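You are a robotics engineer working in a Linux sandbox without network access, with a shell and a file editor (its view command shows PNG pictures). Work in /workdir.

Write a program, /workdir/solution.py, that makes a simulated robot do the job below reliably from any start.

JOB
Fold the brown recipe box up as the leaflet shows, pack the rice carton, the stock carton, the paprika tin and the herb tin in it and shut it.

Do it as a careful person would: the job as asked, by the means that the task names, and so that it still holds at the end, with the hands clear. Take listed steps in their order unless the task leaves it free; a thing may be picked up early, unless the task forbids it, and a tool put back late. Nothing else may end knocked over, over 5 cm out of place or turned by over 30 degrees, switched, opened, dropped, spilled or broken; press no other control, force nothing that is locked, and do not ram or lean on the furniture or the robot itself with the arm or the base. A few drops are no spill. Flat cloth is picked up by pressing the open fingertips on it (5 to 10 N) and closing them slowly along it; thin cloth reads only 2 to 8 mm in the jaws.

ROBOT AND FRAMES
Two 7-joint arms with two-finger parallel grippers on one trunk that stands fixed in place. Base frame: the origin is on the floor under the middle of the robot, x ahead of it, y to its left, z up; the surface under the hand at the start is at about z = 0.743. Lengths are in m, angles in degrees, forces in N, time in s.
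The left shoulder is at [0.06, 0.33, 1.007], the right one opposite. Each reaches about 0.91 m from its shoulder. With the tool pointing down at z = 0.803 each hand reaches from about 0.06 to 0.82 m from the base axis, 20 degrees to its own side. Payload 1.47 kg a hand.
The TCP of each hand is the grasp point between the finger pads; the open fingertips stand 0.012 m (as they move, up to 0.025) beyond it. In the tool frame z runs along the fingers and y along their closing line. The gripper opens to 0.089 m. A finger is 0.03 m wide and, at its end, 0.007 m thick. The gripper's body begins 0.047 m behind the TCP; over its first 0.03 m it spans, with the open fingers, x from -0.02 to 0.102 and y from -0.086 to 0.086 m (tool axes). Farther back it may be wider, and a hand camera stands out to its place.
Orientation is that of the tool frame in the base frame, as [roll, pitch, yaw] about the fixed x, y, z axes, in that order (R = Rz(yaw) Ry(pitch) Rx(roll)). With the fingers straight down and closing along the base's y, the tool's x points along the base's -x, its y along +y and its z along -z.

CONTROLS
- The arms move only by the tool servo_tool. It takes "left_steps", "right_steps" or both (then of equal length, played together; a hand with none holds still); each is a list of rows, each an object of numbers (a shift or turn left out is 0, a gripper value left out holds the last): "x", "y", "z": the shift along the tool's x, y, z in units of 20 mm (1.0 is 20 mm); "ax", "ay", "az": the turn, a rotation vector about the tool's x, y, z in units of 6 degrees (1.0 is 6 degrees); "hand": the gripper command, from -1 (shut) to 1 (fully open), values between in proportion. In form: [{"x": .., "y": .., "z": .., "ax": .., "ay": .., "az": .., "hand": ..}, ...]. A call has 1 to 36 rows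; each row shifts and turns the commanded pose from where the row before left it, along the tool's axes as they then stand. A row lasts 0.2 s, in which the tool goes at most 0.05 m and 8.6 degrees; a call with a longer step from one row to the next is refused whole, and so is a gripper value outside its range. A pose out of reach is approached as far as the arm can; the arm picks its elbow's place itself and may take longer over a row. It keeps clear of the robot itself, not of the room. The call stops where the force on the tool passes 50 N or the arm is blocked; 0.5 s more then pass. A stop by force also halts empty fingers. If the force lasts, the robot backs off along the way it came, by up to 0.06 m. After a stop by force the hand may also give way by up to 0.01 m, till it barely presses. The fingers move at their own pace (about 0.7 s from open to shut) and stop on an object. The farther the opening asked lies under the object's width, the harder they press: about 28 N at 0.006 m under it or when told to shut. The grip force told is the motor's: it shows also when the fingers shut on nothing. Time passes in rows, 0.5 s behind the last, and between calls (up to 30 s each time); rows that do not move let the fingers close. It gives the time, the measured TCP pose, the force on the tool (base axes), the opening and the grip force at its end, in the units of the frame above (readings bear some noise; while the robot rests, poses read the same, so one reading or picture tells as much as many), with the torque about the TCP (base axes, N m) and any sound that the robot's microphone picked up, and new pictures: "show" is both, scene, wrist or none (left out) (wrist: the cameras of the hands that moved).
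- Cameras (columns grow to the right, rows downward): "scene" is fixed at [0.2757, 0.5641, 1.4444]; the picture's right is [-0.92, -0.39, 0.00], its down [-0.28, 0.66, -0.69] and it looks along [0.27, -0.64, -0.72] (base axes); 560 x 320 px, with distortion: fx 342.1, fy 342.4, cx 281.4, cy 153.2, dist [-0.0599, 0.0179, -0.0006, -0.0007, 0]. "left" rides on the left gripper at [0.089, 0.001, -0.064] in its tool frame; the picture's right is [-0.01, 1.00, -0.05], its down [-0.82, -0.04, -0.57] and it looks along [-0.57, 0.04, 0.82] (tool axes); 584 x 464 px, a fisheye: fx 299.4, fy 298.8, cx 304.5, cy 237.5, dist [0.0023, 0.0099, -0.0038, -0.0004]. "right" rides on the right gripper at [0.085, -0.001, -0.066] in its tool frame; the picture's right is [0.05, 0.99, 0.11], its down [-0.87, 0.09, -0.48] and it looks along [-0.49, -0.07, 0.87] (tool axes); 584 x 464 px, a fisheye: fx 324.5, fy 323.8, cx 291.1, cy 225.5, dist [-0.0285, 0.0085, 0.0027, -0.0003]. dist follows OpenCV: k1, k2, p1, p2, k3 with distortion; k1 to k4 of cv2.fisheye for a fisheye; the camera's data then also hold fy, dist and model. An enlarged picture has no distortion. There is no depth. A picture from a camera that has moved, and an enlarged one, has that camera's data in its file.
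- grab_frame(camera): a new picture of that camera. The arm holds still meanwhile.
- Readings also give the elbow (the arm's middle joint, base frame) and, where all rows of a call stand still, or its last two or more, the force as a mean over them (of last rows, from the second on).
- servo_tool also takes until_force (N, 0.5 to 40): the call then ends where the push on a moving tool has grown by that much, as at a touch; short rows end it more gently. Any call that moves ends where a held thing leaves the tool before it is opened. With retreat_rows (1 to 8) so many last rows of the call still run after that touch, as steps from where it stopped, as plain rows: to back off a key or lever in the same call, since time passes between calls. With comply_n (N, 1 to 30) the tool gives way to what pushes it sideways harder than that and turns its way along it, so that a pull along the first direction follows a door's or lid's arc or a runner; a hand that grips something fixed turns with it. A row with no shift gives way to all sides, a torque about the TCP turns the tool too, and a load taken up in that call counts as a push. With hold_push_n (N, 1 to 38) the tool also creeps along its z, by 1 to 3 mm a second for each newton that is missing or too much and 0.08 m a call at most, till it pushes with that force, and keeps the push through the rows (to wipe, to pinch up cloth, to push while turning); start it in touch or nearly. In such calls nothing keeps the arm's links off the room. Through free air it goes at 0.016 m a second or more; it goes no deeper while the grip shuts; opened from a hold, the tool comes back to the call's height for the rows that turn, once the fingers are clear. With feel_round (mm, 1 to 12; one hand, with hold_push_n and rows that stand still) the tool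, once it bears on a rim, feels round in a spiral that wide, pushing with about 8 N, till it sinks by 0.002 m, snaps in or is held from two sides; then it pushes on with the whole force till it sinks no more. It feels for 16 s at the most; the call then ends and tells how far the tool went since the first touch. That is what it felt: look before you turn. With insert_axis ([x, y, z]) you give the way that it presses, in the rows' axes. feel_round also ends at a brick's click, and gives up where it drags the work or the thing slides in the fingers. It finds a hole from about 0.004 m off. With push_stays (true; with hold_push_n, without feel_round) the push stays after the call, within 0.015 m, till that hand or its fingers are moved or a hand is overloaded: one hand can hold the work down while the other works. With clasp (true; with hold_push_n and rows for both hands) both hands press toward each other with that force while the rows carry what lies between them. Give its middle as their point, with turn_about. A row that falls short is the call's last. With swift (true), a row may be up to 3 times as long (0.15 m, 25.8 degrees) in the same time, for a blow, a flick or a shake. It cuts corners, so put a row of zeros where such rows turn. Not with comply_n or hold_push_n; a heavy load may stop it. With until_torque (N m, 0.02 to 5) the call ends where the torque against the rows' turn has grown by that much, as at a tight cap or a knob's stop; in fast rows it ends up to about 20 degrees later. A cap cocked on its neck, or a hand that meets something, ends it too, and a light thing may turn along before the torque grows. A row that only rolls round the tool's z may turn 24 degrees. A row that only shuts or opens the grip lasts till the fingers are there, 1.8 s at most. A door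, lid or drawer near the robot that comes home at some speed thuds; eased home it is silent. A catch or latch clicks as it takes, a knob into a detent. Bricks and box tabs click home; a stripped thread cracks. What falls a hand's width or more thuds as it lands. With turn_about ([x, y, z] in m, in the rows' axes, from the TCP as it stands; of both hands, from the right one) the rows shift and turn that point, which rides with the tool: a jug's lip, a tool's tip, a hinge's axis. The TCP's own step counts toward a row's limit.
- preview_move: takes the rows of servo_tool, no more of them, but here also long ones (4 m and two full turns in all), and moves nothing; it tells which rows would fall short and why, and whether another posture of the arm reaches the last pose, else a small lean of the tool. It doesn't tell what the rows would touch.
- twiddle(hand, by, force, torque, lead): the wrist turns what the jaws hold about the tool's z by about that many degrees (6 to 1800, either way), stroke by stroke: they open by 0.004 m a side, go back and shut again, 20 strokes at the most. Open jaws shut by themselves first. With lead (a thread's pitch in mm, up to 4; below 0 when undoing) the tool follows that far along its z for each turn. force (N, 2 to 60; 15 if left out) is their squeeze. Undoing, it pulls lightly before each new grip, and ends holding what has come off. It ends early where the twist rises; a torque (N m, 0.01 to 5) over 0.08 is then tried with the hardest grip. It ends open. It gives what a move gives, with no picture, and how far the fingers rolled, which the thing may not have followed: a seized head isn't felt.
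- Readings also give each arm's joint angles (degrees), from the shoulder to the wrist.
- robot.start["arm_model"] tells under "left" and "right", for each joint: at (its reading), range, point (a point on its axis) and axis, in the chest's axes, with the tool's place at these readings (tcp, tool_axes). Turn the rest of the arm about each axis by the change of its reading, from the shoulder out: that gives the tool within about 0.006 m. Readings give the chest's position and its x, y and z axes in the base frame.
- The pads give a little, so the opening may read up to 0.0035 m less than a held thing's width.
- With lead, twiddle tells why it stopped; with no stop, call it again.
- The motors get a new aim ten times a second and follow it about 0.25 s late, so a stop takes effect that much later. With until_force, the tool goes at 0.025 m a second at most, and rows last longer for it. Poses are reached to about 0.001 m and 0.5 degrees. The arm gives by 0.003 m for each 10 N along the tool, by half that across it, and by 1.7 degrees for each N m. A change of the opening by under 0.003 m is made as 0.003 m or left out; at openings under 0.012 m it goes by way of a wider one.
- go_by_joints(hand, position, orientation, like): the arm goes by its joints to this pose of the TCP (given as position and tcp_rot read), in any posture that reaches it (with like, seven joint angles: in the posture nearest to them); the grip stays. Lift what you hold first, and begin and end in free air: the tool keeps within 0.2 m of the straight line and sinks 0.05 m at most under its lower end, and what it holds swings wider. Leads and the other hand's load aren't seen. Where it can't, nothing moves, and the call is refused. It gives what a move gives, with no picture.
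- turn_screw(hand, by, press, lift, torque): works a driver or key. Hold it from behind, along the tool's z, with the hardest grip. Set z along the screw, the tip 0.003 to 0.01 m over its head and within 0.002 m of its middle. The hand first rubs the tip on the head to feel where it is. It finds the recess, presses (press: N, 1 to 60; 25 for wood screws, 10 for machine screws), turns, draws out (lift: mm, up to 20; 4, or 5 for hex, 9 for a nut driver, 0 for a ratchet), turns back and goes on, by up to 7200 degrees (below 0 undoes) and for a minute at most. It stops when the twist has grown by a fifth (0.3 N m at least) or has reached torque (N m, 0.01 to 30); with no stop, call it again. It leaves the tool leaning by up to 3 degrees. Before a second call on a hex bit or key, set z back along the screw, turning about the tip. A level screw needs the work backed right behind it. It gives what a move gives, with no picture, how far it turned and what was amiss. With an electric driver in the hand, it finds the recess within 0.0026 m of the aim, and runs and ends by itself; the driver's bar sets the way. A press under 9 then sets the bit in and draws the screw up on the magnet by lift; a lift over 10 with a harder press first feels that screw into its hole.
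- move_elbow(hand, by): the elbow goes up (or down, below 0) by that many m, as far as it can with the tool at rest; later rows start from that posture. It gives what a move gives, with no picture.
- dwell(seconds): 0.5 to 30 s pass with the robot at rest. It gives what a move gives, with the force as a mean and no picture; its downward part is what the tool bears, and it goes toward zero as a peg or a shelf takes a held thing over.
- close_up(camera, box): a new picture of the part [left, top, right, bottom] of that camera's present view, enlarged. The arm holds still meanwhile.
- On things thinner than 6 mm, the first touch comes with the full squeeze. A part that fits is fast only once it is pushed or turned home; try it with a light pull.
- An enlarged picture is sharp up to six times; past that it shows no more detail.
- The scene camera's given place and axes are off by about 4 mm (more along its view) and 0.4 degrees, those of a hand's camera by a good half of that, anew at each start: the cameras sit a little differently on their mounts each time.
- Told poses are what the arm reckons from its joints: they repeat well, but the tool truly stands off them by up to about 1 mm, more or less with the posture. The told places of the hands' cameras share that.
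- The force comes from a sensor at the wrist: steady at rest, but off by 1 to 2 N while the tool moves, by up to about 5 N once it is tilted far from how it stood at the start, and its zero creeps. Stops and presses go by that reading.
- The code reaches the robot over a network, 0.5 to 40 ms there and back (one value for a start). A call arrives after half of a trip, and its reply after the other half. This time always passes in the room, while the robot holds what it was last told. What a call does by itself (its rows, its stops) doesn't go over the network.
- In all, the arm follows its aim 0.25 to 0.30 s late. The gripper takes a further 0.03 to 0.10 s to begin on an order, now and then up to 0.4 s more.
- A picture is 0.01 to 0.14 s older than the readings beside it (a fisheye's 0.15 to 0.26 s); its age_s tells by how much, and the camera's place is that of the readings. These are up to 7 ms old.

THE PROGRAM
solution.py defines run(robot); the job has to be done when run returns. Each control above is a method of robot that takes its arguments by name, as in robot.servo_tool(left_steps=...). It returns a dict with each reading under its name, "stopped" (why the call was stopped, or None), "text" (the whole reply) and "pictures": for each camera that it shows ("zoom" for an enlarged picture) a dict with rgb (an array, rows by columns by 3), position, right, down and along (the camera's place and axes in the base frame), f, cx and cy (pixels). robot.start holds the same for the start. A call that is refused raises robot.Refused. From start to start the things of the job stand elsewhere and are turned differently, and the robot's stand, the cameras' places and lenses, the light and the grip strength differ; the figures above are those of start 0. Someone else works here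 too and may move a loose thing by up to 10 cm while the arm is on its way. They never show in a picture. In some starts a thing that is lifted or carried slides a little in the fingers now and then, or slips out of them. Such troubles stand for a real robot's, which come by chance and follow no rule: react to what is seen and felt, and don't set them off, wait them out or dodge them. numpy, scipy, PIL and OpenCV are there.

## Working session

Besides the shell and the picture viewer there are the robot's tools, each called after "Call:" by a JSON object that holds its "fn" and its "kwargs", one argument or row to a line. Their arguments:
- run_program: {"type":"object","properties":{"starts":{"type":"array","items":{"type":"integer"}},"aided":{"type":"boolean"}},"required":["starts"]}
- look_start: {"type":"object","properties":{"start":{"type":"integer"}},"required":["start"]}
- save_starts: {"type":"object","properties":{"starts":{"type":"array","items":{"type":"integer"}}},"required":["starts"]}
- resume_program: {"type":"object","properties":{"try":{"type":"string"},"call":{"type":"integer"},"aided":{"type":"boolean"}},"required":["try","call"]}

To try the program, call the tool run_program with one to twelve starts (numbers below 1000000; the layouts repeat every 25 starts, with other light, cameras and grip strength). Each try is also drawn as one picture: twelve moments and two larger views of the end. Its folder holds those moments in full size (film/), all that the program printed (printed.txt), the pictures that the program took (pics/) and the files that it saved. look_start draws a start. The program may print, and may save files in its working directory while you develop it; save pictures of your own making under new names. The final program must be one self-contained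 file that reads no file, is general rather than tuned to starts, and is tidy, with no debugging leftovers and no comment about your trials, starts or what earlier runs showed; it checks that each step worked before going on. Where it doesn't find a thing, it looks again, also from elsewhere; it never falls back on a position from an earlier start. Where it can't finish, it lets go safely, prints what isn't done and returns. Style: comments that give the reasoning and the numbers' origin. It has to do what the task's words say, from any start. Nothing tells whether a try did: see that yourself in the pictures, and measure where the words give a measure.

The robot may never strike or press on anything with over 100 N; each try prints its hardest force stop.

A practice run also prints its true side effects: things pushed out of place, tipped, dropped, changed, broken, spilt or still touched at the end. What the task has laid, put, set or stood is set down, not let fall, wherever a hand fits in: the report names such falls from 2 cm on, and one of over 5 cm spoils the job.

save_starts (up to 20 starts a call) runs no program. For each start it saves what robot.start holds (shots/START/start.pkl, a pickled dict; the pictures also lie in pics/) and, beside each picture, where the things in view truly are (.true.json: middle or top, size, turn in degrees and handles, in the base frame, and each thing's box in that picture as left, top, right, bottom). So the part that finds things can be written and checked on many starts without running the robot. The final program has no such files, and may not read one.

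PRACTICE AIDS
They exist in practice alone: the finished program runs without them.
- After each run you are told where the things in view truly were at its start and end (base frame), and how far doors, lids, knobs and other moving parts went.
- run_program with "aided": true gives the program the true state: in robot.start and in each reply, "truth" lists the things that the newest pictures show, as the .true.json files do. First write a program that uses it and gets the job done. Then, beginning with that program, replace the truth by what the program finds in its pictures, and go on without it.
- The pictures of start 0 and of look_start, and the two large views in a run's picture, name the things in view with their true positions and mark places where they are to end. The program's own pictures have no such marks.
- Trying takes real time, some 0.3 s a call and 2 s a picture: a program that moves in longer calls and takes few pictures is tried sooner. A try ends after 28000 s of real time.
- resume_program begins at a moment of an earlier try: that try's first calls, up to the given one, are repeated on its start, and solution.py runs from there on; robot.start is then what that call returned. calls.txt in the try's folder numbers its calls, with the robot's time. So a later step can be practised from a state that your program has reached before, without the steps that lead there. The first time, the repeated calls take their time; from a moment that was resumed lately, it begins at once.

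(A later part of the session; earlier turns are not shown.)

Call:
{"fn": "run_program", "kwargs": {
  "starts": [228,229,231,233,236,238,239,247,248,255,252,237],
  "aided": true
}}

```text
start 228: the program ran to its end; ended at 725 s after 380 calls; force stops 0; side effects: none; picture: runs/063_start228/film.png
truly, at the start (base frame, m): brown recipe box middle [0.489, 0.027, 0.734], turned -54.0 degrees; rice carton middle [0.384, 0.301, 0.748], turned -91.0 degrees; brown recipe box inside top [0.492, 0.029, 0.735], turned -54.0 degrees; stock carton middle [0.653, -0.203, 0.746], turned 134.0 degrees; paprika tin middle [0.464, -0.292, 0.747], turned -69.0 degrees; herb tin middle [0.677, 0.32, 0.747], turned -85.0 degrees; brown recipe box right inner wall middle [0.614, -0.145, 0.734], turned to 0.0 degrees (shut 90.0, open 0.0); brown recipe box right front ear middle [0.488, -0.139, 0.734], turned to -0.0 degrees (shut 90.0, open 0.0); brown recipe box right wall top middle [0.593, -0.116, 0.734], turned to 0.0 degrees (shut 90.0, open 0.0); brown recipe box right outer wall middle [0.572, -0.087, 0.734], turned to 0.0 degrees (shut 90.0, open 0.0); brown recipe box right back ear middle [0.647, -0.023, 0.734], turned to 0.0 degrees (shut 90.0, open 0.0); brown recipe box left inner wall middle [0.363, 0.2, 0.734], turned to 0.0 degrees (shut 90.0, open 0.0); brown recipe box left wall top middle [0.384, 0.171, 0.734], turned to 0.0 degrees (shut 90.0, open 0.0); brown recipe box front wall middle [0.408, -0.031, 0.734], turned to 0.0 degrees (shut 90.0, open 0.0); brown recipe box left outer wall middle [0.406, 0.141, 0.734], turned to 0.0 degrees (shut 90.0, open 0.0); brown recipe box left back ear middle [0.489, 0.193, 0.734], turned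 to 0.0 degrees (shut 90.0, open 0.0)
truly, at the end (base frame, m): brown recipe box middle [0.484, 0.012, 0.734], turned -85.0 degrees; rice carton middle [0.484, 0.051, 0.751], turned 95.0 degrees; brown recipe box inside top [0.488, 0.012, 0.735], turned -85.0 degrees; stock carton middle [0.493, -0.05, 0.749], turned 95.0 degrees; paprika tin middle [0.524, 0.0, 0.75], turned -57.0 degrees; herb tin middle [0.46, -0.007, 0.75], turned -126.0 degrees; brown recipe box right lid wing middle [0.534, -0.078, 0.867], turned to 95.3 degrees (shut 90.0, open 0.0); brown recipe box left lid wing middle [0.518, 0.111, 0.867], turned to 91.2 degrees (shut 90.0, open 0.0); brown recipe box right wall top middle [0.493, -0.092, 0.8], turned to 92.9 degrees (shut 90.0, open 0.0); brown recipe box left wall top middle [0.475, 0.116, 0.8], turned to 93.5 degrees (shut 90.0, open 0.0); brown recipe box right outer wall middle [0.493, -0.095, 0.767], turned to 89.6 degrees (shut 90.0, open 0.0); brown recipe box left outer wall middle [0.475, 0.119, 0.767], turned to 89.6 degrees (shut 90.0, open 0.0); brown recipe box right inner wall middle [0.493, -0.088, 0.767], turned to 86.4 degrees (shut 90.0, open 0.0); brown recipe box left inner wall middle [0.475, 0.112, 0.767], turned to 85.9 degrees (shut 90.0, open 0.0); brown recipe box front wall middle [0.418, 0.006, 0.767], turned to 89.4 degrees (shut 90.0, open 0.0); brown recipe box tuck flap middle [0.551, 0.018, 0.959], turned to 0.7 degrees (shut 90.0, open 0.0)
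truly, parts that move: brown recipe box right inner wall turns from 90 (shut) to 0 (open) degrees: 0 at the start, 0 to 109.9 on the way, 86.4 at the end; brown recipe box right front ear turns from 90 (shut) to 0 (open) degrees: -0 at the start, -0 to 164.1 on the way, 89.6 at the end; brown recipe box right wall top turns from 90 (shut) to 0 (open) degrees: 0 at the start, 0 to 98.5 on the way, 92.9 at the end; brown recipe box right outer wall turns from 90 (shut) to 0 (open) degrees: 0 at the start, 0 to 90.4 on the way, 89.6 at the end; brown recipe box right back ear turns from 90 (shut) to 0 (open) degrees: 0 at the start, -0.1 to 146.3 on the way, 89.6 at the end; brown recipe box left inner wall turns from 90 (shut) to 0 (open) degrees: 0 at the start, 0 to 109.5 on the way, 85.9 at the end; brown recipe box left wall top turns from 90 (shut) to 0 (open) degrees: 0 at the start, 0 to 98.5 on the way, 93.5 at the end; brown recipe box front wall turns from 90 (shut) to 0 (open) degrees: 0 at the start, -4.6 to 128 on the way, 89.4 at the end
Traceback (most recent call last):
  File "solution.py", line 1883, in run
    try: _run(LOG)
         ~~~~^^^^^
  File "solution.py", line 1787, in run
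    step(bench)
    ~~~~^^^^^^^
  File "solution.py", line 1827, in g
    r=f(*a,**k)
  File "solution.py", line 1760, in shut_lid
    felt_level = tuck_in(bench, hand)
  File "solution.py", line 1827, in g
    r=f(*a,**k)
  File "solution.py", line 1712, in tuck_in
    first = max(55, 101 - box.folds["lid"])
                          ~~~~~~~~~^^^^^^^
KeyError: 'lid'

start 229: the program ran to its end; ended at 982 s after 408 calls; force stops 0; side effects: none; picture: runs/063_start229/film.png
truly, at the start (base frame, m): brown recipe box middle [0.508, 0.13, 0.746], turned -99.0 degrees; rice carton middle [0.444, 0.44, 0.761], turned -78.0 degrees; brown recipe box inside top [0.512, 0.129, 0.748], turned -99.0 degrees; stock carton middle [0.474, -0.184, 0.758], turned -54.0 degrees; paprika tin middle [0.63, 0.41, 0.759], turned -109.0 degrees; herb tin middle [0.706, -0.095, 0.759], turned -107.0 degrees; brown recipe box right inner wall middle [0.476, -0.072, 0.746], turned to 0.0 degrees (shut 90.0, open 0.0); brown recipe box right wall top middle [0.481, -0.041, 0.746], turned to 0.0 degrees (shut 90.0, open 0.0); brown recipe box right outer wall middle [0.486, -0.009, 0.746], turned to 0.0 degrees (shut 90.0, open 0.0); brown recipe box right front ear middle [0.391, 0.008, 0.746], turned to -0.0 degrees (shut 90.0, open 0.0); brown recipe box left front ear middle [0.435, 0.282, 0.746], turned to -0.0 degrees (shut 90.0, open 0.0); brown recipe box right back ear middle [0.581, -0.022, 0.746], turned to 0.0 degrees (shut 90.0, open 0.0); brown recipe box left outer wall middle [0.53, 0.269, 0.746], turned to 0.0 degrees (shut 90.0, open 0.0); brown recipe box left wall top middle [0.535, 0.301, 0.746], turned to 0.0 degrees (shut 90.0,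 open 0.0); brown recipe box front wall middle [0.412, 0.145, 0.746], turned to 0.0 degrees (shut 90.0, open 0.0); brown recipe box left inner wall middle [0.54, 0.332, 0.746], turned to 0.0 degrees (shut 90.0, open 0.0)
truly, at the end (base frame, m): brown recipe box middle [0.48, 0.044, 0.746], turned -82.0 degrees; rice carton middle [0.444, 0.44, 0.761], turned -78.0 degrees; brown recipe box inside top [0.484, 0.045, 0.748], turned -82.0 degrees; stock carton middle [0.672, -0.157, 0.758], turned 53.0 degrees; paprika tin middle [0.63, 0.41, 0.759], turned -109.0 degrees; brown recipe box tuck flap middle [0.551, 0.054, 0.964], turned to -1.2 degrees (shut 90.0, open 0.0); brown recipe box lid middle [0.549, 0.054, 0.871], turned to -0.0 degrees (shut 90.0, open 0.0); brown recipe box right lid wing middle [0.567, -0.066, 0.873], turned to 0.0 degrees (shut 90.0, open 0.0); brown recipe box right wall top middle [0.496, -0.063, 0.804], turned to 92.6 degrees (shut 90.0, open 0.0); brown recipe box left lid wing middle [0.528, 0.174, 0.873], turned to 9.0 degrees (shut 90.0, open 0.0); brown recipe box front wall middle [0.412, 0.034, 0.775], turned to 89.4 degrees (shut 90.0, open 0.0); brown recipe box left wall top middle [0.464, 0.151, 0.804], turned to 92.7 degrees (shut 90.0, open 0.0); brown recipe box right inner wall middle [0.496, -0.059, 0.776], turned to 86.7 degrees (shut 90.0, open 0.0); brown recipe box back wall middle [0.548, 0.054, 0.776], turned to 89.4 degrees (shut 90.0, open 0.0); brown recipe box right outer wall middle [0.497, -0.066, 0.776], turned to 89.5 degrees (shut 90.0, open 0.0); brown recipe box left inner wall middle [0.465, 0.147, 0.776], turned to 86.6 degrees (shut 90.0, open 0.0)
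truly, parts that move: brown recipe box right inner wall turns from 90 (shut) to 0 (open) degrees: 0 at the start, 0 to 108.9 on the way, 86.7 at the end; brown recipe box right wall top turns from 90 (shut) to 0 (open) degrees: 0 at the start, 0 to 98.6 on the way, 92.6 at the end; brown recipe box right outer wall turns from 90 (shut) to 0 (open) degrees: 0 at the start, 0 to 90.4 on the way, 89.5 at the end; brown recipe box right front ear turns from 90 (shut) to 0 (open) degrees: -0 at the start, -0 to 164.3 on the way, 89.6 at the end; brown recipe box left front ear turns from 90 (shut) to 0 (open) degrees: -0 at the start, -0 to 166.6 on the way, 89.6 at the end; brown recipe box right back ear turns from 90 (shut) to 0 (open) degrees: 0 at the start, -0.3 to 145.6 on the way, 89.6 at the end; brown recipe box left outer wall turns from 90 (shut) to 0 (open) degrees: 0 at the start, -0.1 to 90.5 on the way, 89.5 at the end; brown recipe box left wall top turns from 90 (shut) to 0 (open) degrees: 0 at the start, 0 to 98.8 on the way, 92.7 at the end
Stopped: the stock carton could not be packed. Not done: packing the goods, folding the lid's wings, shutting the lid.

start 231: the program ran to its end; ended at 773 s after 420 calls; force stops 0; side effects: none; picture: runs/063_start231/film.png
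truly, at the start (base frame, m): brown recipe box middle [0.555, -0.023, 0.733], turned -116.0 degrees; rice carton middle [0.737, 0.234, 0.747], turned 158.0 degrees; brown recipe box inside top [0.559, -0.025, 0.735], turned -116.0 degrees; stock carton middle [0.579, 0.295, 0.744], turned 93.0 degrees; paprika tin middle [0.529, -0.29, 0.747], turned -61.0 degrees; herb tin middle [0.69, -0.331, 0.747], turned -103.0 degrees; brown recipe box right inner wall middle [0.471, -0.2, 0.733], turned to 0.0 degrees (shut 90.0, open 0.0); brown recipe box right wall top middle [0.485, -0.171, 0.733], turned to 0.0 degrees (shut 90.0, open 0.0); brown recipe box right outer wall middle [0.499, -0.141, 0.733], turned to 0.0 degrees (shut 90.0, open 0.0); brown recipe box right front ear middle [0.407, -0.097, 0.733], turned to -0.0 degrees (shut 90.0, open 0.0); brown recipe box left front ear middle [0.519, 0.138, 0.733], turned to -0.0 degrees (shut 90.0, open 0.0); brown recipe box right back ear middle [0.591, -0.184, 0.733], turned to 0.0 degrees (shut 90.0, open 0.0); brown recipe box front wall middle [0.462, 0.021, 0.733], turned to 0.0 degrees (shut 90.0, open 0.0); brown recipe box left wall top middle [0.625, 0.124, 0.733], turned to 0.0 degrees (shut 90.0, open 0.0); brown recipe box left inner wall middle [0.639, 0.154, 0.733], turned to 0.0 degrees (shut 90.0, open 0.0); brown recipe box left outer wall middle [0.611, 0.095, 0.733], turned to 0.0 degrees (shut 90.0, open 0.0)
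truly, at the end (base frame, m): brown recipe box middle [0.504, -0.031, 0.733], turned -91.0 degrees; rice carton middle [0.505, -0.075, 0.75], turned 89.0 degrees; brown recipe box inside top [0.509, -0.031, 0.735], turned -91.0 degrees; stock carton middle [0.508, 0.026, 0.747], turned -91.0 degrees; paprika tin middle [0.55, -0.027, 0.75], turned -21.0 degrees; herb tin middle [0.466, -0.024, 0.75], turned -30.0 degrees; brown recipe box left lid wing middle [0.558, 0.057, 0.866], turned to 92.4 degrees (shut 90.0, open 0.0); brown recipe box right lid wing middle [0.554, -0.119, 0.866], turned to 95.6 degrees (shut 90.0, open 0.0); brown recipe box right wall top middle [0.502, -0.128, 0.792], turned to 93.0 degrees (shut 90.0, open 0.0); brown recipe box left wall top middle [0.507, 0.067, 0.792], turned to 94.0 degrees (shut 90.0, open 0.0); brown recipe box right outer wall middle [0.502, -0.132, 0.763], turned to 89.5 degrees (shut 90.0, open 0.0); brown recipe box left outer wall middle [0.507, 0.07, 0.763], turned to 89.6 degrees (shut 90.0, open 0.0); brown recipe box right inner wall middle [0.502, -0.124, 0.763], turned to 86.3 degrees (shut 90.0, open 0.0); brown recipe box left inner wall middle [0.507, 0.063, 0.763], turned to 85.3 degrees (shut 90.0, open 0.0); brown recipe box front wall middle [0.431, -0.029, 0.762], turned to 89.5 degrees (shut 90.0, open 0.0); brown recipe box tuck flap middle [0.579, -0.033, 0.962], turned to 0.5 degrees (shut 90.0, open 0.0)
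truly, parts that move: brown recipe box right inner wall turns from 90 (shut) to 0 (open) degrees: 0 at the start, 0 to 107.7 on the way, 86.3 at the end; brown recipe box right wall top turns from 90 (shut) to 0 (open) degrees: 0 at the start, 0 to 98.6 on the way, 93 at the end; brown recipe box right outer wall turns from 90 (shut) to 0 (open) degrees: 0 at the start, -0.1 to 90.4 on the way, 89.5 at the end; brown recipe box right front ear turns from 90 (shut) to 0 (open) degrees: -0 at the start, -0 to 164.1 on the way, 89.6 at the end; brown recipe box left front ear turns from 90 (shut) to 0 (open) degrees: -0 at the start, -0 to 165.6 on the way, 89.6 at the end; brown recipe box right back ear turns from 90 (shut) to 0 (open) degrees: 0 at the start, -0.5 to 146 on the way, 89.6 at the end; brown recipe box front wall turns from 90 (shut) to 0 (open) degrees: 0 at the start, -5.2 to 126.4 on the way, 89.5 at the end; brown recipe box left wall top turns from 90 (shut) to 0 (open) degrees: 0 at the start, 0 to 98.5 on the way, 94 at the end
Traceback (most recent call last):
  File "solution.py", line 1883, in run
    try: _run(LOG)
         ~~~~^^^^^
  File "solution.py", line 1787, in run
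    step(bench)
    ~~~~^^^^^^^
  File "solution.py", line 1827, in g
    r=f(*a,**k)
  File "solution.py", line 1760, in shut_lid
    felt_level = tuck_in(bench, hand)
  File "solution.py", line 1827, in g
    r=f(*a,**k)
  File "solution.py", line 1712, in tuck_in
    first = max(55, 101 - box.folds["lid"])
                          ~~~~~~~~~^^^^^^^
KeyError: 'lid'

start 233: the program ran to its end; ended at 252 s after 151 calls; force stops 0; side effects: none; picture: runs/063_start233/film.png
truly, at the start (base frame, m): brown recipe box middle [0.587, -0.031, 0.745], turned -58.0 degrees; rice carton middle [0.538, -0.268, 0.757], turned 98.0 degrees; brown recipe box inside top [0.591, -0.029, 0.746], turned -58.0 degrees; stock carton middle [0.568, 0.329, 0.756], turned 96.0 degrees; paprika tin middle [0.77, -0.277, 0.759], turned -96.0 degrees; herb tin middle [0.721, 0.26, 0.759], turned -110.0 degrees; brown recipe box left inner wall middle [0.481, 0.138, 0.745], turned to 0.0 degrees (shut 90.0, open 0.0); brown recipe box left wall top middle [0.498, 0.111, 0.745], turned to 0.0 degrees (shut 90.0, open 0.0); brown recipe box left outer wall middle [0.515, 0.084, 0.745], turned to 0.0 degrees (shut 90.0, open 0.0); brown recipe box left front ear middle [0.436, 0.032, 0.745], turned to -0.0 degrees (shut 90.0, open 0.0); brown recipe box left back ear middle [0.596, 0.132, 0.745], turned to 0.0 degrees (shut 90.0, open 0.0); brown recipe box front wall middle [0.507, -0.082, 0.745], turned to 0.0 degrees (shut 90.0, open 0.0); brown recipe box right front ear middle [0.579, -0.195, 0.745], turned to -0.0 degrees (shut 90.0, open 0.0); brown recipe box left lid wing middle [0.686, 0.169, 0.745], turned to 0.0 degrees (shut 90.0, open 0.0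); brown recipe box back wall middle [0.668, 0.02, 0.745], turned to -0.0 degrees (shut 90.0, open 0.0); brown recipe box right outer wall middle [0.66, -0.147, 0.745], turned to 0.0 degrees (shut 90.0, open 0.0)
truly, at the end (base frame, m): brown recipe box middle [0.588, -0.031, 0.745], turned -58.0 degrees; rice carton middle [0.538, -0.268, 0.757], turned 98.0 degrees; brown recipe box inside top [0.591, -0.029, 0.746], turned -58.0 degrees; stock carton middle [0.568, 0.329, 0.756], turned 96.0 degrees; paprika tin middle [0.77, -0.277, 0.759], turned -96.0 degrees; herb tin middle [0.721, 0.26, 0.759], turned -110.0 degrees; brown recipe box left inner wall middle [0.481, 0.138, 0.745], turned to -0.0 degrees (shut 90.0, open 0.0); brown recipe box left wall top middle [0.498, 0.112, 0.745], turned to -0.0 degrees (shut 90.0, open 0.0); brown recipe box front wall middle [0.507, -0.082, 0.745], turned to 0.0 degrees (shut 90.0, open 0.0); brown recipe box left front ear middle [0.437, 0.032, 0.745], turned to 0.0 degrees (shut 90.0, open 0.0); brown recipe box left outer wall middle [0.515, 0.084, 0.745], turned to 0.0 degrees (shut 90.0, open 0.0); brown recipe box right front ear middle [0.579, -0.195, 0.745], turned to 0.0 degrees (shut 90.0, open 0.0); brown recipe box left back ear middle [0.596, 0.132, 0.745], turned to 0.0 degrees (shut 90.0, open 0.0)
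truly, parts that move: brown recipe box left inner wall turns from 90 (shut) to 0 (open) degrees: 0 at the start, 0 to 0 on the way, -0 at the end; brown recipe box left wall top turns from 90 (shut) to 0 (open) degrees: 0 at the start, 0 to 0 on the way, -0 at the end; brown recipe box left outer wall turns from 90 (shut) to 0 (open) degrees: 0 at the start, 0 to 0 on the way, 0 at the end; brown recipe box left front ear turns from 90 (shut) to 0 (open) degrees: -0 at the start, -0 to -0 on the way, 0 at the end; brown recipe box left back ear turns from 90 (shut) to 0 (open) degrees: 0 at the start, 0 to 0 on the way, 0 at the end; brown recipe box front wall turns from 90 (shut) to 0 (open) degrees: 0 at the start, 0 to 0 on the way, 0 at the end; brown recipe box right front ear turns from 90 (shut) to 0 (open) degrees: -0 at the start, -0 to -0 on the way, 0 at the end; brown recipe box left lid wing turns from 90 (shut) to 0 (open) degrees: 0 at the start, 0 to 0 on the way, 0 at the end
Stopped: the rice carton could not be moved aside. Not done: laying the flat box out, raising the front and back walls, folding the ears in, rolling the side walls in, packing the goods, folding the lid's wings, shutting the lid.

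start 236: the program ran to its end; ended at 712 s after 357 calls; force stops 0; side effects: none; picture: runs/063_start236/film.png
truly, at the start (base frame, m): brown recipe box middle [0.524, 0.016, 0.734], turned -93.0 degrees; rice carton middle [0.585, 0.325, 0.748], turned -95.0 degrees; brown recipe box inside top [0.528, 0.016, 0.736], turned -93.0 degrees; stock carton middle [0.486, -0.289, 0.746], turned -99.0 degrees; paprika tin middle [0.685, -0.207, 0.747], turned -81.0 degrees; herb tin middle [0.741, 0.231, 0.747], turned -119.0 degrees; brown recipe box right inner wall middle [0.511, -0.2, 0.734], turned to 0.0 degrees (shut 90.0, open 0.0); brown recipe box right wall top middle [0.513, -0.164, 0.734], turned to 0.0 degrees (shut 90.0, open 0.0); brown recipe box right outer wall middle [0.515, -0.127, 0.734], turned to 0.0 degrees (shut 90.0, open 0.0); brown recipe box right front ear middle [0.41, -0.116, 0.734], turned to 0.0 degrees (shut 90.0, open 0.0); brown recipe box right back ear middle [0.62, -0.129, 0.734], turned to 0.0 degrees (shut 90.0, open 0.0); brown recipe box left front ear middle [0.427, 0.161, 0.734], turned to -0.0 degrees (shut 90.0, open 0.0); brown recipe box left wall top middle [0.535, 0.196, 0.734], turned to 0.0 degrees (shut 90.0, open 0.0); brown recipe box left outer wall middle [0.532, 0.159, 0.734], turned to 0.0 degrees (shut 90.0, open 0.0); brown recipe box left inner wall middle [0.537, 0.232, 0.734], turned to 0.0 degrees (shut 90.0, open 0.0); brown recipe box right lid wing middle [0.73, -0.12, 0.734], turned to 0.0 degrees (shut 90.0, open 0.0)
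truly, at the end (base frame, m): brown recipe box middle [0.508, 0.003, 0.734], turned -91.0 degrees; rice carton middle [0.512, 0.042, 0.751], turned 89.0 degrees; brown recipe box inside top [0.512, 0.003, 0.736], turned -91.0 degrees; stock carton middle [0.51, -0.06, 0.749], turned 89.0 degrees; paprika tin middle [0.551, -0.011, 0.75], turned -23.0 degrees; herb tin middle [0.477, -0.013, 0.75], turned -166.0 degrees; brown recipe box left lid wing middle [0.557, 0.099, 0.875], turned to 93.4 degrees (shut 90.0, open 0.0); brown recipe box right lid wing middle [0.554, -0.094, 0.875], turned to 96.0 degrees (shut 90.0, open 0.0); brown recipe box left wall top middle [0.509, 0.109, 0.801], turned to 93.7 degrees (shut 90.0, open 0.0); brown recipe box right wall top middle [0.506, -0.104, 0.801], turned to 90.7 degrees (shut 90.0, open 0.0); brown recipe box left outer wall middle [0.51, 0.112, 0.768], turned to 89.6 degrees (shut 90.0, open 0.0); brown recipe box right outer wall middle [0.506, -0.107, 0.768], turned to 89.6 degrees (shut 90.0, open 0.0); brown recipe box left inner wall middle [0.509, 0.105, 0.768], turned to 85.6 degrees (shut 90.0, open 0.0); brown recipe box right inner wall middle [0.506, -0.1, 0.768], turned to 88.7 degrees (shut 90.0, open 0.0); brown recipe box front wall middle [0.434, 0.004, 0.767], turned to 89.4 degrees (shut 90.0, open 0.0); brown recipe box tuck flap middle [0.58, 0.002, 0.974], turned to -0.1 degrees (shut 90.0, open 0.0)
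truly, parts that move: brown recipe box right inner wall turns from 90 (shut) to 0 (open) degrees: 0 at the start, 0 to 109.4 on the way, 88.7 at the end; brown recipe box right wall top turns from 90 (shut) to 0 (open) degrees: 0 at the start, 0 to 98.3 on the way, 90.7 at the end; brown recipe box right outer wall turns from 90 (shut) to 0 (open) degrees: 0 at the start, -0.2 to 90.4 on the way, 89.6 at the end; brown recipe box right front ear turns from 90 (shut) to 0 (open) degrees: 0 at the start, 0 to 162.5 on the way, 89.6 at the end; brown recipe box right back ear turns from 90 (shut) to 0 (open) degrees: 0 at the start, 0 to 143.6 on the way, 89.6 at the end; brown recipe box left front ear turns from 90 (shut) to 0 (open) degrees: -0 at the start, -0 to 162.7 on the way, 89.6 at the end; brown recipe box left wall top turns from 90 (shut) to 0 (open) degrees: 0 at the start, 0 to 98.5 on the way, 93.7 at the end; brown recipe box left outer wall turns from 90 (shut) to 0 (open) degrees: 0 at the start, 0 to 90.4 on the way, 89.6 at the end
Traceback (most recent call last):
  File "solution.py", line 1883, in run
    try: _run(LOG)
         ~~~~^^^^^
  File "solution.py", line 1787, in run
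    step(bench)
    ~~~~^^^^^^^
  File "solution.py", line 1827, in g
    r=f(*a,**k)
  File "solution.py", line 1760, in shut_lid
    felt_level = tuck_in(bench, hand)
  File "solution.py", line 1827, in g
    r=f(*a,**k)
  File "solution.py", line 1712, in tuck_in
    first = max(55, 101 - box.folds["lid"])
                          ~~~~~~~~~^^^^^^^
KeyError: 'lid'

start 238: the program ran to its end; ended at 693 s after 342 calls; force stops 0; side effects: none; picture: runs/063_start238/film.png
truly, at the start (base frame, m): brown recipe box middle [0.5, 0.071, 0.746], turned -85.0 degrees; rice carton middle [0.554, -0.21, 0.758], turned -102.0 degrees; brown recipe box inside top [0.505, 0.071, 0.747], turned -85.0 degrees; stock carton middle [0.421, 0.398, 0.756], turned -101.0 degrees; paprika tin middle [0.663, 0.35, 0.758], turned -82.0 degrees; herb tin middle [0.679, -0.154, 0.758], turned -81.0 degrees; brown recipe box left front ear middle [0.39, 0.2, 0.746], turned to -0.0 degrees (shut 90.0, open 0.0); brown recipe box left outer wall middle [0.489, 0.212, 0.746], turned to 0.0 degrees (shut 90.0, open 0.0); brown recipe box left wall top middle [0.486, 0.246, 0.746], turned to 0.0 degrees (shut 90.0, open 0.0); brown recipe box right front ear middle [0.413, -0.075, 0.746], turned to -0.0 degrees (shut 90.0, open 0.0); brown recipe box left inner wall middle [0.483, 0.28, 0.746], turned to 0.0 degrees (shut 90.0, open 0.0); brown recipe box front wall middle [0.4, 0.063, 0.746], turned to 0.0 degrees (shut 90.0, open 0.0); brown recipe box right outer wall middle [0.512, -0.07, 0.746], turned to 0.0 degrees (shut 90.0, open 0.0); brown recipe box right wall top middle [0.515, -0.104, 0.746], turned to 0.0 degrees (shut 90.0, open 0.0); brown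 recipe box right inner wall middle [0.518, -0.138, 0.746], turned to 0.0 degrees (shut 90.0, open 0.0); brown recipe box left back ear middle [0.588, 0.216, 0.746], turned to 0.0 degrees (shut 90.0, open 0.0)
truly, at the end (base frame, m): brown recipe box middle [0.488, 0.042, 0.746], turned -86.0 degrees; rice carton middle [0.495, -0.001, 0.761], turned -86.0 degrees; brown recipe box inside top [0.493, 0.042, 0.747], turned -86.0 degrees; stock carton middle [0.485, 0.102, 0.759], turned 94.0 degrees; paprika tin middle [0.526, 0.056, 0.761], turned -122.0 degrees; herb tin middle [0.451, 0.053, 0.761], turned -18.0 degrees; brown recipe box left lid wing middle [0.528, 0.141, 0.878], turned to 95.7 degrees (shut 90.0, open 0.0); brown recipe box right lid wing middle [0.543, -0.051, 0.878], turned to 95.0 degrees (shut 90.0, open 0.0); brown recipe box left wall top middle [0.48, 0.148, 0.807], turned to 93.1 degrees (shut 90.0, open 0.0); brown recipe box right wall top middle [0.496, -0.065, 0.807], turned to 93.2 degrees (shut 90.0, open 0.0); brown recipe box left outer wall middle [0.48, 0.152, 0.777], turned to 89.6 degrees (shut 90.0, open 0.0); brown recipe box right outer wall middle [0.497, -0.068, 0.777], turned to 89.6 degrees (shut 90.0, open 0.0); brown recipe box left inner wall middle [0.48, 0.144, 0.777], turned to 86.3 degrees (shut 90.0, open 0.0); brown recipe box right inner wall middle [0.496, -0.061, 0.777], turned to 86.2 degrees (shut 90.0, open 0.0); brown recipe box front wall middle [0.418, 0.036, 0.776], turned to 89.5 degrees (shut 90.0, open 0.0); brown recipe box tuck flap middle [0.559, 0.047, 0.971], turned to 0.7 degrees (shut 90.0, open 0.0)
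truly, parts that move: brown recipe box left front ear turns from 90 (shut) to 0 (open) degrees: -0 at the start, -0 to 164 on the way, 89.6 at the end; brown recipe box left outer wall turns from 90 (shut) to 0 (open) degrees: 0 at the start, -0.1 to 90.4 on the way, 89.6 at the end; brown recipe box left wall top turns from 90 (shut) to 0 (open) degrees: 0 at the start, 0 to 98.2 on the way, 93.1 at the end; brown recipe box right front ear turns from 90 (shut) to 0 (open) degrees: -0 at the start, -0 to 164 on the way, 89.6 at the end; brown recipe box left inner wall turns from 90 (shut) to 0 (open) degrees: 0 at the start, 0 to 108.6 on the way, 86.3 at the end; brown recipe box front wall turns from 90 (shut) to 0 (open) degrees: 0 at the start, -4.5 to 124.9 on the way, 89.5 at the end; brown recipe box right outer wall turns from 90 (shut) to 0 (open) degrees: 0 at the start, 0 to 90.4 on the way, 89.6 at the end; brown recipe box right wall top turns from 90 (shut) to 0 (open) degrees: 0 at the start, 0 to 98.6 on the way, 93.2 at the end
Traceback (most recent call last):
  File "solution.py", line 1883, in run
    try: _run(LOG)
         ~~~~^^^^^
  File "solution.py", line 1787, in run
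    step(bench)
    ~~~~^^^^^^^
  File "solution.py", line 1827, in g
    r=f(*a,**k)
  File "solution.py", line 1760, in shut_lid
    felt_level = tuck_in(bench, hand)
  File "solution.py", line 1827, in g
    r=f(*a,**k)
  File "solution.py", line 1712, in tuck_in
    first = max(55, 101 - box.folds["lid"])
                          ~~~~~~~~~^^^^^^^
KeyError: 'lid'

start 239: the program ran to its end; ended at 446 s after 215 calls; force stops 0; side effects: none; picture: runs/063_start239/film.png
truly, at the start (base frame, m): brown recipe box middle [0.514, -0.025, 0.743], turned -67.0 degrees; rice carton middle [0.526, 0.333, 0.757], turned -97.0 degrees; brown recipe box inside top [0.518, -0.023, 0.745], turned -67.0 degrees; stock carton middle [0.481, -0.29, 0.755], turned -104.0 degrees; paprika tin middle [0.726, -0.27, 0.755], turned -106.0 degrees; herb tin middle [0.707, 0.247, 0.755], turned -124.0 degrees; brown recipe box right front ear middle [0.475, -0.19, 0.743], turned to -0.0 degrees (shut 90.0, open 0.0); brown recipe box left inner wall middle [0.433, 0.173, 0.743], turned to 0.0 degrees (shut 90.0, open 0.0); brown recipe box front wall middle [0.422, -0.063, 0.743], turned to 0.0 degrees (shut 90.0, open 0.0); brown recipe box left wall top middle [0.446, 0.14, 0.743], turned to 0.0 degrees (shut 90.0, open 0.0); brown recipe box left outer wall middle [0.459, 0.108, 0.743], turned to 0.0 degrees (shut 90.0, open 0.0); brown recipe box right outer wall middle [0.569, -0.157, 0.743], turned to 0.0 degrees (shut 90.0, open 0.0); brown recipe box right wall top middle [0.582, -0.189, 0.743], turned to 0.0 degrees (shut 90.0, open 0.0); brown recipe box left front ear middle [0.37, 0.065, 0.743], turned to -0.0 degrees (shut 90.0, open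 0.0); brown recipe box right inner wall middle [0.596, -0.222, 0.743], turned to 0.0 degrees (shut 90.0, open 0.0); brown recipe box left back ear middle [0.553, 0.141, 0.743], turned to 0.0 degrees (shut 90.0, open 0.0)
truly, at the end (base frame, m): brown recipe box middle [0.492, 0.002, 0.743], turned -93.0 degrees; rice carton middle [0.6, 0.33, 0.757], turned -94.0 degrees; brown recipe box inside top [0.496, 0.002, 0.745], turned -93.0 degrees; stock carton middle [0.553, -0.331, 0.755], turned 41.0 degrees; paprika tin middle [0.726, -0.27, 0.755], turned -106.0 degrees; herb tin middle [0.707, 0.247, 0.755], turned -124.0 degrees; brown recipe box right lid wing middle [0.535, -0.101, 0.876], turned to 85.4 degrees (shut 90.0, open 0.0); brown recipe box left lid wing middle [0.569, 0.122, 0.876], turned to 0.0 degrees (shut 90.0, open 0.0); brown recipe box right wall top middle [0.487, -0.105, 0.808], turned to 81.2 degrees (shut 90.0, open 0.0); brown recipe box left wall top middle [0.497, 0.11, 0.807], turned to 92.3 degrees (shut 90.0, open 0.0); brown recipe box right inner wall middle [0.487, -0.102, 0.777], turned to 98.1 degrees (shut 90.0, open 0.0); brown recipe box lid middle [0.563, -0.001, 0.874], turned to -0.2 degrees (shut 90.0, open 0.0); brown recipe box right outer wall middle [0.487, -0.109, 0.775], turned to 89.6 degrees (shut 90.0, open 0.0); brown recipe box left inner wall middle [0.496, 0.106, 0.775], turned to 87.1 degrees (shut 90.0, open 0.0); brown recipe box left outer wall middle [0.497, 0.113, 0.775], turned to 89.6 degrees (shut 90.0, open 0.0); brown recipe box right front ear middle [0.449, -0.104, 0.774], turned to 89.6 degrees (shut 90.0, open 0.0)
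truly, parts that move: brown recipe box right front ear turns from 90 (shut) to 0 (open) degrees: -0 at the start, -0 to 164.5 on the way, 89.6 at the end; brown recipe box left inner wall turns from 90 (shut) to 0 (open) degrees: 0 at the start, 0 to 108.3 on the way, 87.1 at the end; brown recipe box front wall turns from 90 (shut) to 0 (open) degrees: 0 at the start, -4.6 to 126.6 on the way, 89.1 at the end; brown recipe box left wall top turns from 90 (shut) to 0 (open) degrees: 0 at the start, 0 to 98.3 on the way, 92.3 at the end; brown recipe box left outer wall turns from 90 (shut) to 0 (open) degrees: 0 at the start, 0 to 90.4 on the way, 89.6 at the end; brown recipe box right outer wall turns from 90 (shut) to 0 (open) degrees: 0 at the start, 0 to 90.4 on the way, 89.6 at the end; brown recipe box right wall top turns from 90 (shut) to 0 (open) degrees: 0 at the start, 0 to 98.7 on the way, 81.2 at the end; brown recipe box left front ear turns from 90 (shut) to 0 (open) degrees: -0 at the start, -0 to 162.2 on the way, 89.6 at the end
Stopped: the tabs of the right side wall are not in their slots. Not done: rolling the side walls in, packing the goods, folding the lid's wings, shutting the lid.

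start 247: the program ran to its end; ended at 443 s after 218 calls; force stops 1, the hardest at 50 N; side effects: gift box left roll is still touched; picture: runs/063_start247/film.png
truly, at the start (base frame, m): brown recipe box middle [0.467, 0.114, 0.734], turned -78.0 degrees; rice carton middle [0.654, -0.221, 0.746], turned 26.0 degrees; brown recipe box inside top [0.471, 0.115, 0.735], turned -78.0 degrees; stock carton middle [0.436, 0.387, 0.746], turned -66.0 degrees; paprika tin middle [0.632, 0.351, 0.747], turned -96.0 degrees; herb tin middle [0.428, -0.238, 0.747], turned -128.0 degrees; brown recipe box right inner wall middle [0.51, -0.082, 0.734], turned to 0.0 degrees (shut 90.0, open 0.0); brown recipe box right wall top middle [0.503, -0.05, 0.734], turned to 0.0 degrees (shut 90.0, open 0.0); brown recipe box right front ear middle [0.402, -0.035, 0.734], turned to -0.0 degrees (shut 90.0, open 0.0); brown recipe box right outer wall middle [0.496, -0.018, 0.734], turned to 0.0 degrees (shut 90.0, open 0.0); brown recipe box left inner wall middle [0.424, 0.311, 0.734], turned to 0.0 degrees (shut 90.0, open 0.0); brown recipe box left wall top middle [0.431, 0.279, 0.734], turned to 0.0 degrees (shut 90.0, open 0.0); brown recipe box right back ear middle [0.588, 0.006, 0.734], turned to 0.0 degrees (shut 90.0, open 0.0); brown recipe box left outer wall middle [0.438, 0.246, 0.734], turned to 0.0 degrees (shut 90.0, open 0.0); brown recipe box left back ear middle [0.532, 0.264, 0.734], turned to 0.0 degrees (shut 90.0, open 0.0); brown recipe box left front ear middle [0.345, 0.223, 0.734], turned to -0.0 degrees (shut 90.0, open 0.0)
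truly, at the end (base frame, m): brown recipe box middle [0.483, 0.043, 0.734], turned -85.0 degrees; rice carton middle [0.654, -0.221, 0.746], turned 26.0 degrees; brown recipe box inside top [0.487, 0.043, 0.735], turned -85.0 degrees; stock carton middle [0.436, 0.387, 0.746], turned -66.0 degrees; paprika tin middle [0.632, 0.351, 0.747], turned -96.0 degrees; herb tin middle [0.552, -0.27, 0.747], turned -126.0 degrees; brown recipe box left wall top middle [0.474, 0.145, 0.793], turned to 93.7 degrees (shut 90.0, open 0.0); brown recipe box left inner wall middle [0.475, 0.141, 0.763], turned to 85.6 degrees (shut 90.0, open 0.0); brown recipe box left outer wall middle [0.474, 0.149, 0.764], turned to 89.5 degrees (shut 90.0, open 0.0); brown recipe box left front ear middle [0.436, 0.142, 0.764], turned to 89.6 degrees (shut 90.0, open 0.0); brown recipe box right wall top middle [0.491, -0.059, 0.794], turned to 77.0 degrees (shut 90.0, open 0.0); brown recipe box left back ear middle [0.513, 0.148, 0.764], turned to 89.6 degrees (shut 90.0, open 0.0); brown recipe box right inner wall middle [0.491, -0.055, 0.765], turned to 102.1 degrees (shut 90.0, open 0.0); brown recipe box right front ear middle [0.452, -0.062, 0.764], turned to 89.6 degrees (shut 90.0, open 0.0); brown recipe box right outer wall middle [0.491, -0.062, 0.764], turned to 89.7 degrees (shut 90.0, open 0.0); brown recipe box right lid wing middle [0.564, -0.067, 0.86], turned to 0.0 degrees (shut 90.0, open 0.0)
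truly, parts that move: brown recipe box right inner wall turns from 90 (shut) to 0 (open) degrees: 0 at the start, 0 to 108.7 on the way, 102.1 at the end; brown recipe box right wall top turns from 90 (shut) to 0 (open) degrees: 0 at the start, 0 to 99 on the way, 77 at the end; brown recipe box right front ear turns from 90 (shut) to 0 (open) degrees: -0 at the start, -0 to 166.7 on the way, 89.6 at the end; brown recipe box right outer wall turns from 90 (shut) to 0 (open) degrees: 0 at the start, 0 to 90.4 on the way, 89.7 at the end; brown recipe box left inner wall turns from 90 (shut) to 0 (open) degrees: 0 at the start, 0 to 109 on the way, 85.6 at the end; brown recipe box left wall top turns from 90 (shut) to 0 (open) degrees: 0 at the start, 0 to 94 on the way, 93.7 at the end; brown recipe box right back ear turns from 90 (shut) to 0 (open) degrees: 0 at the start, -0.3 to 144.1 on the way, 89.6 at the end; brown recipe box left outer wall turns from 90 (shut) to 0 (open) degrees: 0 at the start, -0.1 to 90.9 on the way, 89.5 at the end
Stopped: the left hand found nothing to press on. Not done: rolling the side walls in, packing the goods, folding the lid's wings, shutting the lid.

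start 248: the program ran to its end; ended at 704 s after 357 calls; force stops 0; side effects: none; picture: runs/063_start248/film.png
truly, at the start (base frame, m): brown recipe box middle [0.48, 0.095, 0.738], turned -138.0 degrees; rice carton middle [0.46, 0.315, 0.752], turned -75.0 degrees; brown recipe box inside top [0.482, 0.092, 0.74], turned -138.0 degrees; stock carton middle [0.477, -0.278, 0.75], turned -89.0 degrees; paprika tin middle [0.671, 0.326, 0.752], turned -90.0 degrees; herb tin middle [0.688, -0.29, 0.752], turned -49.0 degrees; brown recipe box front wall middle [0.413, 0.169, 0.738], turned to 0.0 degrees (shut 90.0, open 0.0); brown recipe box left front ear middle [0.509, 0.253, 0.738], turned to -0.0 degrees (shut 90.0, open 0.0); brown recipe box left outer wall middle [0.579, 0.185, 0.738], turned to 0.0 degrees (shut 90.0, open 0.0); brown recipe box left wall top middle [0.606, 0.21, 0.738], turned to 0.0 degrees (shut 90.0, open 0.0); brown recipe box right front ear middle [0.32, 0.082, 0.738], turned to -0.0 degrees (shut 90.0, open 0.0); brown recipe box right back ear middle [0.451, -0.062, 0.738], turned to 0.0 degrees (shut 90.0, open 0.0); brown recipe box left inner wall middle [0.632, 0.233, 0.738], turned to 0.0 degrees (shut 90.0, open 0.0); brown recipe box right lid wing middle [0.528, -0.128, 0.738], turned to 0.0 degrees (shut 90.0, open 0.0); brown recipe box right inner wall middle [0.327, -0.043, 0.738], turned to 0.0 degrees (shut 90.0, open 0.0); brown recipe box right wall top middle [0.354, -0.019, 0.738], turned to 0.0 degrees (shut 90.0, open 0.0)
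truly, at the end (base frame, m): brown recipe box middle [0.493, 0.029, 0.738], turned -89.0 degrees; rice carton middle [0.492, 0.069, 0.755], turned 91.0 degrees; brown recipe box inside top [0.497, 0.029, 0.74], turned -89.0 degrees; stock carton middle [0.496, -0.029, 0.753], turned 89.0 degrees; paprika tin middle [0.533, 0.018, 0.755], turned -116.0 degrees; herb tin middle [0.459, 0.016, 0.755], turned -5.0 degrees; brown recipe box left lid wing middle [0.533, 0.118, 0.87], turned to 92.8 degrees (shut 90.0, open 0.0); brown recipe box right lid wing middle [0.536, -0.057, 0.87], turned to 96.0 degrees (shut 90.0, open 0.0); brown recipe box left wall top middle [0.492, 0.127, 0.804], turned to 93.1 degrees (shut 90.0, open 0.0); brown recipe box right wall top middle [0.494, -0.069, 0.804], turned to 91.2 degrees (shut 90.0, open 0.0); brown recipe box left outer wall middle [0.491, 0.13, 0.771], turned to 89.6 degrees (shut 90.0, open 0.0); brown recipe box left inner wall middle [0.492, 0.123, 0.771], turned to 86.3 degrees (shut 90.0, open 0.0); brown recipe box right outer wall middle [0.495, -0.072, 0.771], turned to 89.6 degrees (shut 90.0, open 0.0); brown recipe box right inner wall middle [0.494, -0.065, 0.772], turned to 88.2 degrees (shut 90.0, open 0.0); brown recipe box tuck flap middle [0.559, 0.03, 0.962], turned to -0.0 degrees (shut 90.0, open 0.0); brown recipe box front wall middle [0.427, 0.028, 0.771], turned to 89.5 degrees (shut 90.0, open 0.0)
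truly, parts that move: brown recipe box front wall turns from 90 (shut) to 0 (open) degrees: 0 at the start, -4.9 to 127.4 on the way, 89.5 at the end; brown recipe box left front ear turns from 90 (shut) to 0 (open) degrees: -0 at the start, -0 to 166.8 on the way, 89.6 at the end; brown recipe box left outer wall turns from 90 (shut) to 0 (open) degrees: 0 at the start, 0 to 90.4 on the way, 89.6 at the end; brown recipe box left wall top turns from 90 (shut) to 0 (open) degrees: 0 at the start, 0 to 97.6 on the way, 93.1 at the end; brown recipe box right front ear turns from 90 (shut) to 0 (open) degrees: -0 at the start, -0 to 164.9 on the way, 89.6 at the end; brown recipe box right back ear turns from 90 (shut) to 0 (open) degrees: 0 at the start, -0.1 to 144.4 on the way, 89.6 at the end; brown recipe box left inner wall turns from 90 (shut) to 0 (open) degrees: 0 at the start, 0 to 109.5 on the way, 86.3 at the end; brown recipe box right lid wing turns from 90 (shut) to 0 (open) degrees: 0 at the start, 0 to 170.3 on the way, 96 at the end
Traceback (most recent call last):
  File "solution.py", line 1883, in run
    try: _run(LOG)
         ~~~~^^^^^
  File "solution.py", line 1787, in run
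    step(bench)
    ~~~~^^^^^^^
  File "solution.py", line 1827, in g
    r=f(*a,**k)
  File "solution.py", line 1760, in shut_lid
    felt_level = tuck_in(bench, hand)
  File "solution.py", line 1827, in g
    r=f(*a,**k)
  File "solution.py", line 1712, in tuck_in
    first = max(55, 101 - box.folds["lid"])
                          ~~~~~~~~~^^^^^^^
KeyError: 'lid'

start 255: the program ran to its end; ended at 760 s after 385 calls; force stops 0; side effects: none; picture: runs/063_start255/film.png
truly, at the start (base frame, m): brown recipe box middle [0.492, 0.041, 0.751], turned -71.0 degrees; rice carton middle [0.46, 0.352, 0.765], turned -86.0 degrees; brown recipe box inside top [0.496, 0.043, 0.752], turned -71.0 degrees; stock carton middle [0.439, -0.187, 0.763], turned -104.0 degrees; paprika tin middle [0.621, 0.356, 0.763], turned -42.0 degrees; herb tin middle [0.667, -0.185, 0.763], turned -99.0 degrees; brown recipe box left inner wall middle [0.422, 0.24, 0.751], turned to 0.0 degrees (shut 90.0, open 0.0); brown recipe box left wall top middle [0.434, 0.206, 0.751], turned to 0.0 degrees (shut 90.0, open 0.0); brown recipe box left outer wall middle [0.446, 0.171, 0.751], turned to 0.0 degrees (shut 90.0, open 0.0); brown recipe box left back ear middle [0.542, 0.197, 0.751], turned to 0.0 degrees (shut 90.0, open 0.0); brown recipe box left front ear middle [0.355, 0.132, 0.751], turned to -0.0 degrees (shut 90.0, open 0.0); brown recipe box left lid wing middle [0.642, 0.219, 0.751], turned to 0.0 degrees (shut 90.0, open 0.0); brown recipe box right front ear middle [0.442, -0.115, 0.751], turned to -0.0 degrees (shut 90.0, open 0.0); brown recipe box back wall middle [0.586, 0.074, 0.751], turned to -0.0 degrees (shut 90.0, open 0.0);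 brown recipe box right wall top middle [0.549, -0.123, 0.751], turned to 0.0 degrees (shut 90.0, open 0.0); brown recipe box right outer wall middle [0.537, -0.089, 0.751], turned to 0.0 degrees (shut 90.0, open 0.0)
truly, at the end (base frame, m): brown recipe box middle [0.48, 0.045, 0.751], turned -84.0 degrees; rice carton middle [0.477, 0.087, 0.768], turned 96.0 degrees; brown recipe box inside top [0.484, 0.046, 0.752], turned -84.0 degrees; stock carton middle [0.488, -0.013, 0.766], turned -84.0 degrees; paprika tin middle [0.519, 0.037, 0.766], turned -65.0 degrees; herb tin middle [0.448, 0.029, 0.766], turned -38.0 degrees; brown recipe box left lid wing middle [0.512, 0.14, 0.885], turned to 92.8 degrees (shut 90.0, open 0.0); brown recipe box right lid wing middle [0.532, -0.041, 0.885], turned to 93.2 degrees (shut 90.0, open 0.0); brown recipe box right wall top middle [0.491, -0.055, 0.818], turned to 92.9 degrees (shut 90.0, open 0.0); brown recipe box left wall top middle [0.469, 0.145, 0.818], turned to 93.3 degrees (shut 90.0, open 0.0); brown recipe box right outer wall middle [0.492, -0.058, 0.785], turned to 89.6 degrees (shut 90.0, open 0.0); brown recipe box left outer wall middle [0.469, 0.149, 0.785], turned to 89.6 degrees (shut 90.0, open 0.0); brown recipe box right inner wall middle [0.491, -0.051, 0.785], turned to 86.5 degrees (shut 90.0, open 0.0); brown recipe box left inner wall middle [0.47, 0.141, 0.785], turned to 86.0 degrees (shut 90.0, open 0.0); brown recipe box tuck flap middle [0.547, 0.053, 0.978], turned to 0.1 degrees (shut 90.0, open 0.0); brown recipe box front wall middle [0.414, 0.038, 0.784], turned to 89.5 degrees (shut 90.0, open 0.0)
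truly, parts that move: brown recipe box left inner wall turns from 90 (shut) to 0 (open) degrees: 0 at the start, 0 to 109.3 on the way, 86 at the end; brown recipe box left wall top turns from 90 (shut) to 0 (open) degrees: 0 at the start, 0 to 96.6 on the way, 93.3 at the end; brown recipe box left outer wall turns from 90 (shut) to 0 (open) degrees: 0 at the start, 0 to 90.4 on the way, 89.6 at the end; brown recipe box left back ear turns from 90 (shut) to 0 (open) degrees: 0 at the start, 0 to 148.3 on the way, 89.6 at the end; brown recipe box left front ear turns from 90 (shut) to 0 (open) degrees: -0 at the start, -0 to 164.1 on the way, 89.6 at the end; brown recipe box left lid wing turns from 90 (shut) to 0 (open) degrees: 0 at the start, 0 to 172 on the way, 92.8 at the end; brown recipe box right front ear turns from 90 (shut) to 0 (open) degrees: -0 at the start, -0 to 164.2 on the way, 89.6 at the end; brown recipe box back wall turns from 90 (shut) to 0 (open) degrees: -0 at the start, -0.9 to 133.2 on the way, 90.2 at the end
Traceback (most recent call last):
  File "solution.py", line 1883, in run
    try: _run(LOG)
         ~~~~^^^^^
  File "solution.py", line 1787, in run
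    step(bench)
    ~~~~^^^^^^^
  File "solution.py", line 1827, in g
    r=f(*a,**k)
  File "solution.py", line 1760, in shut_lid
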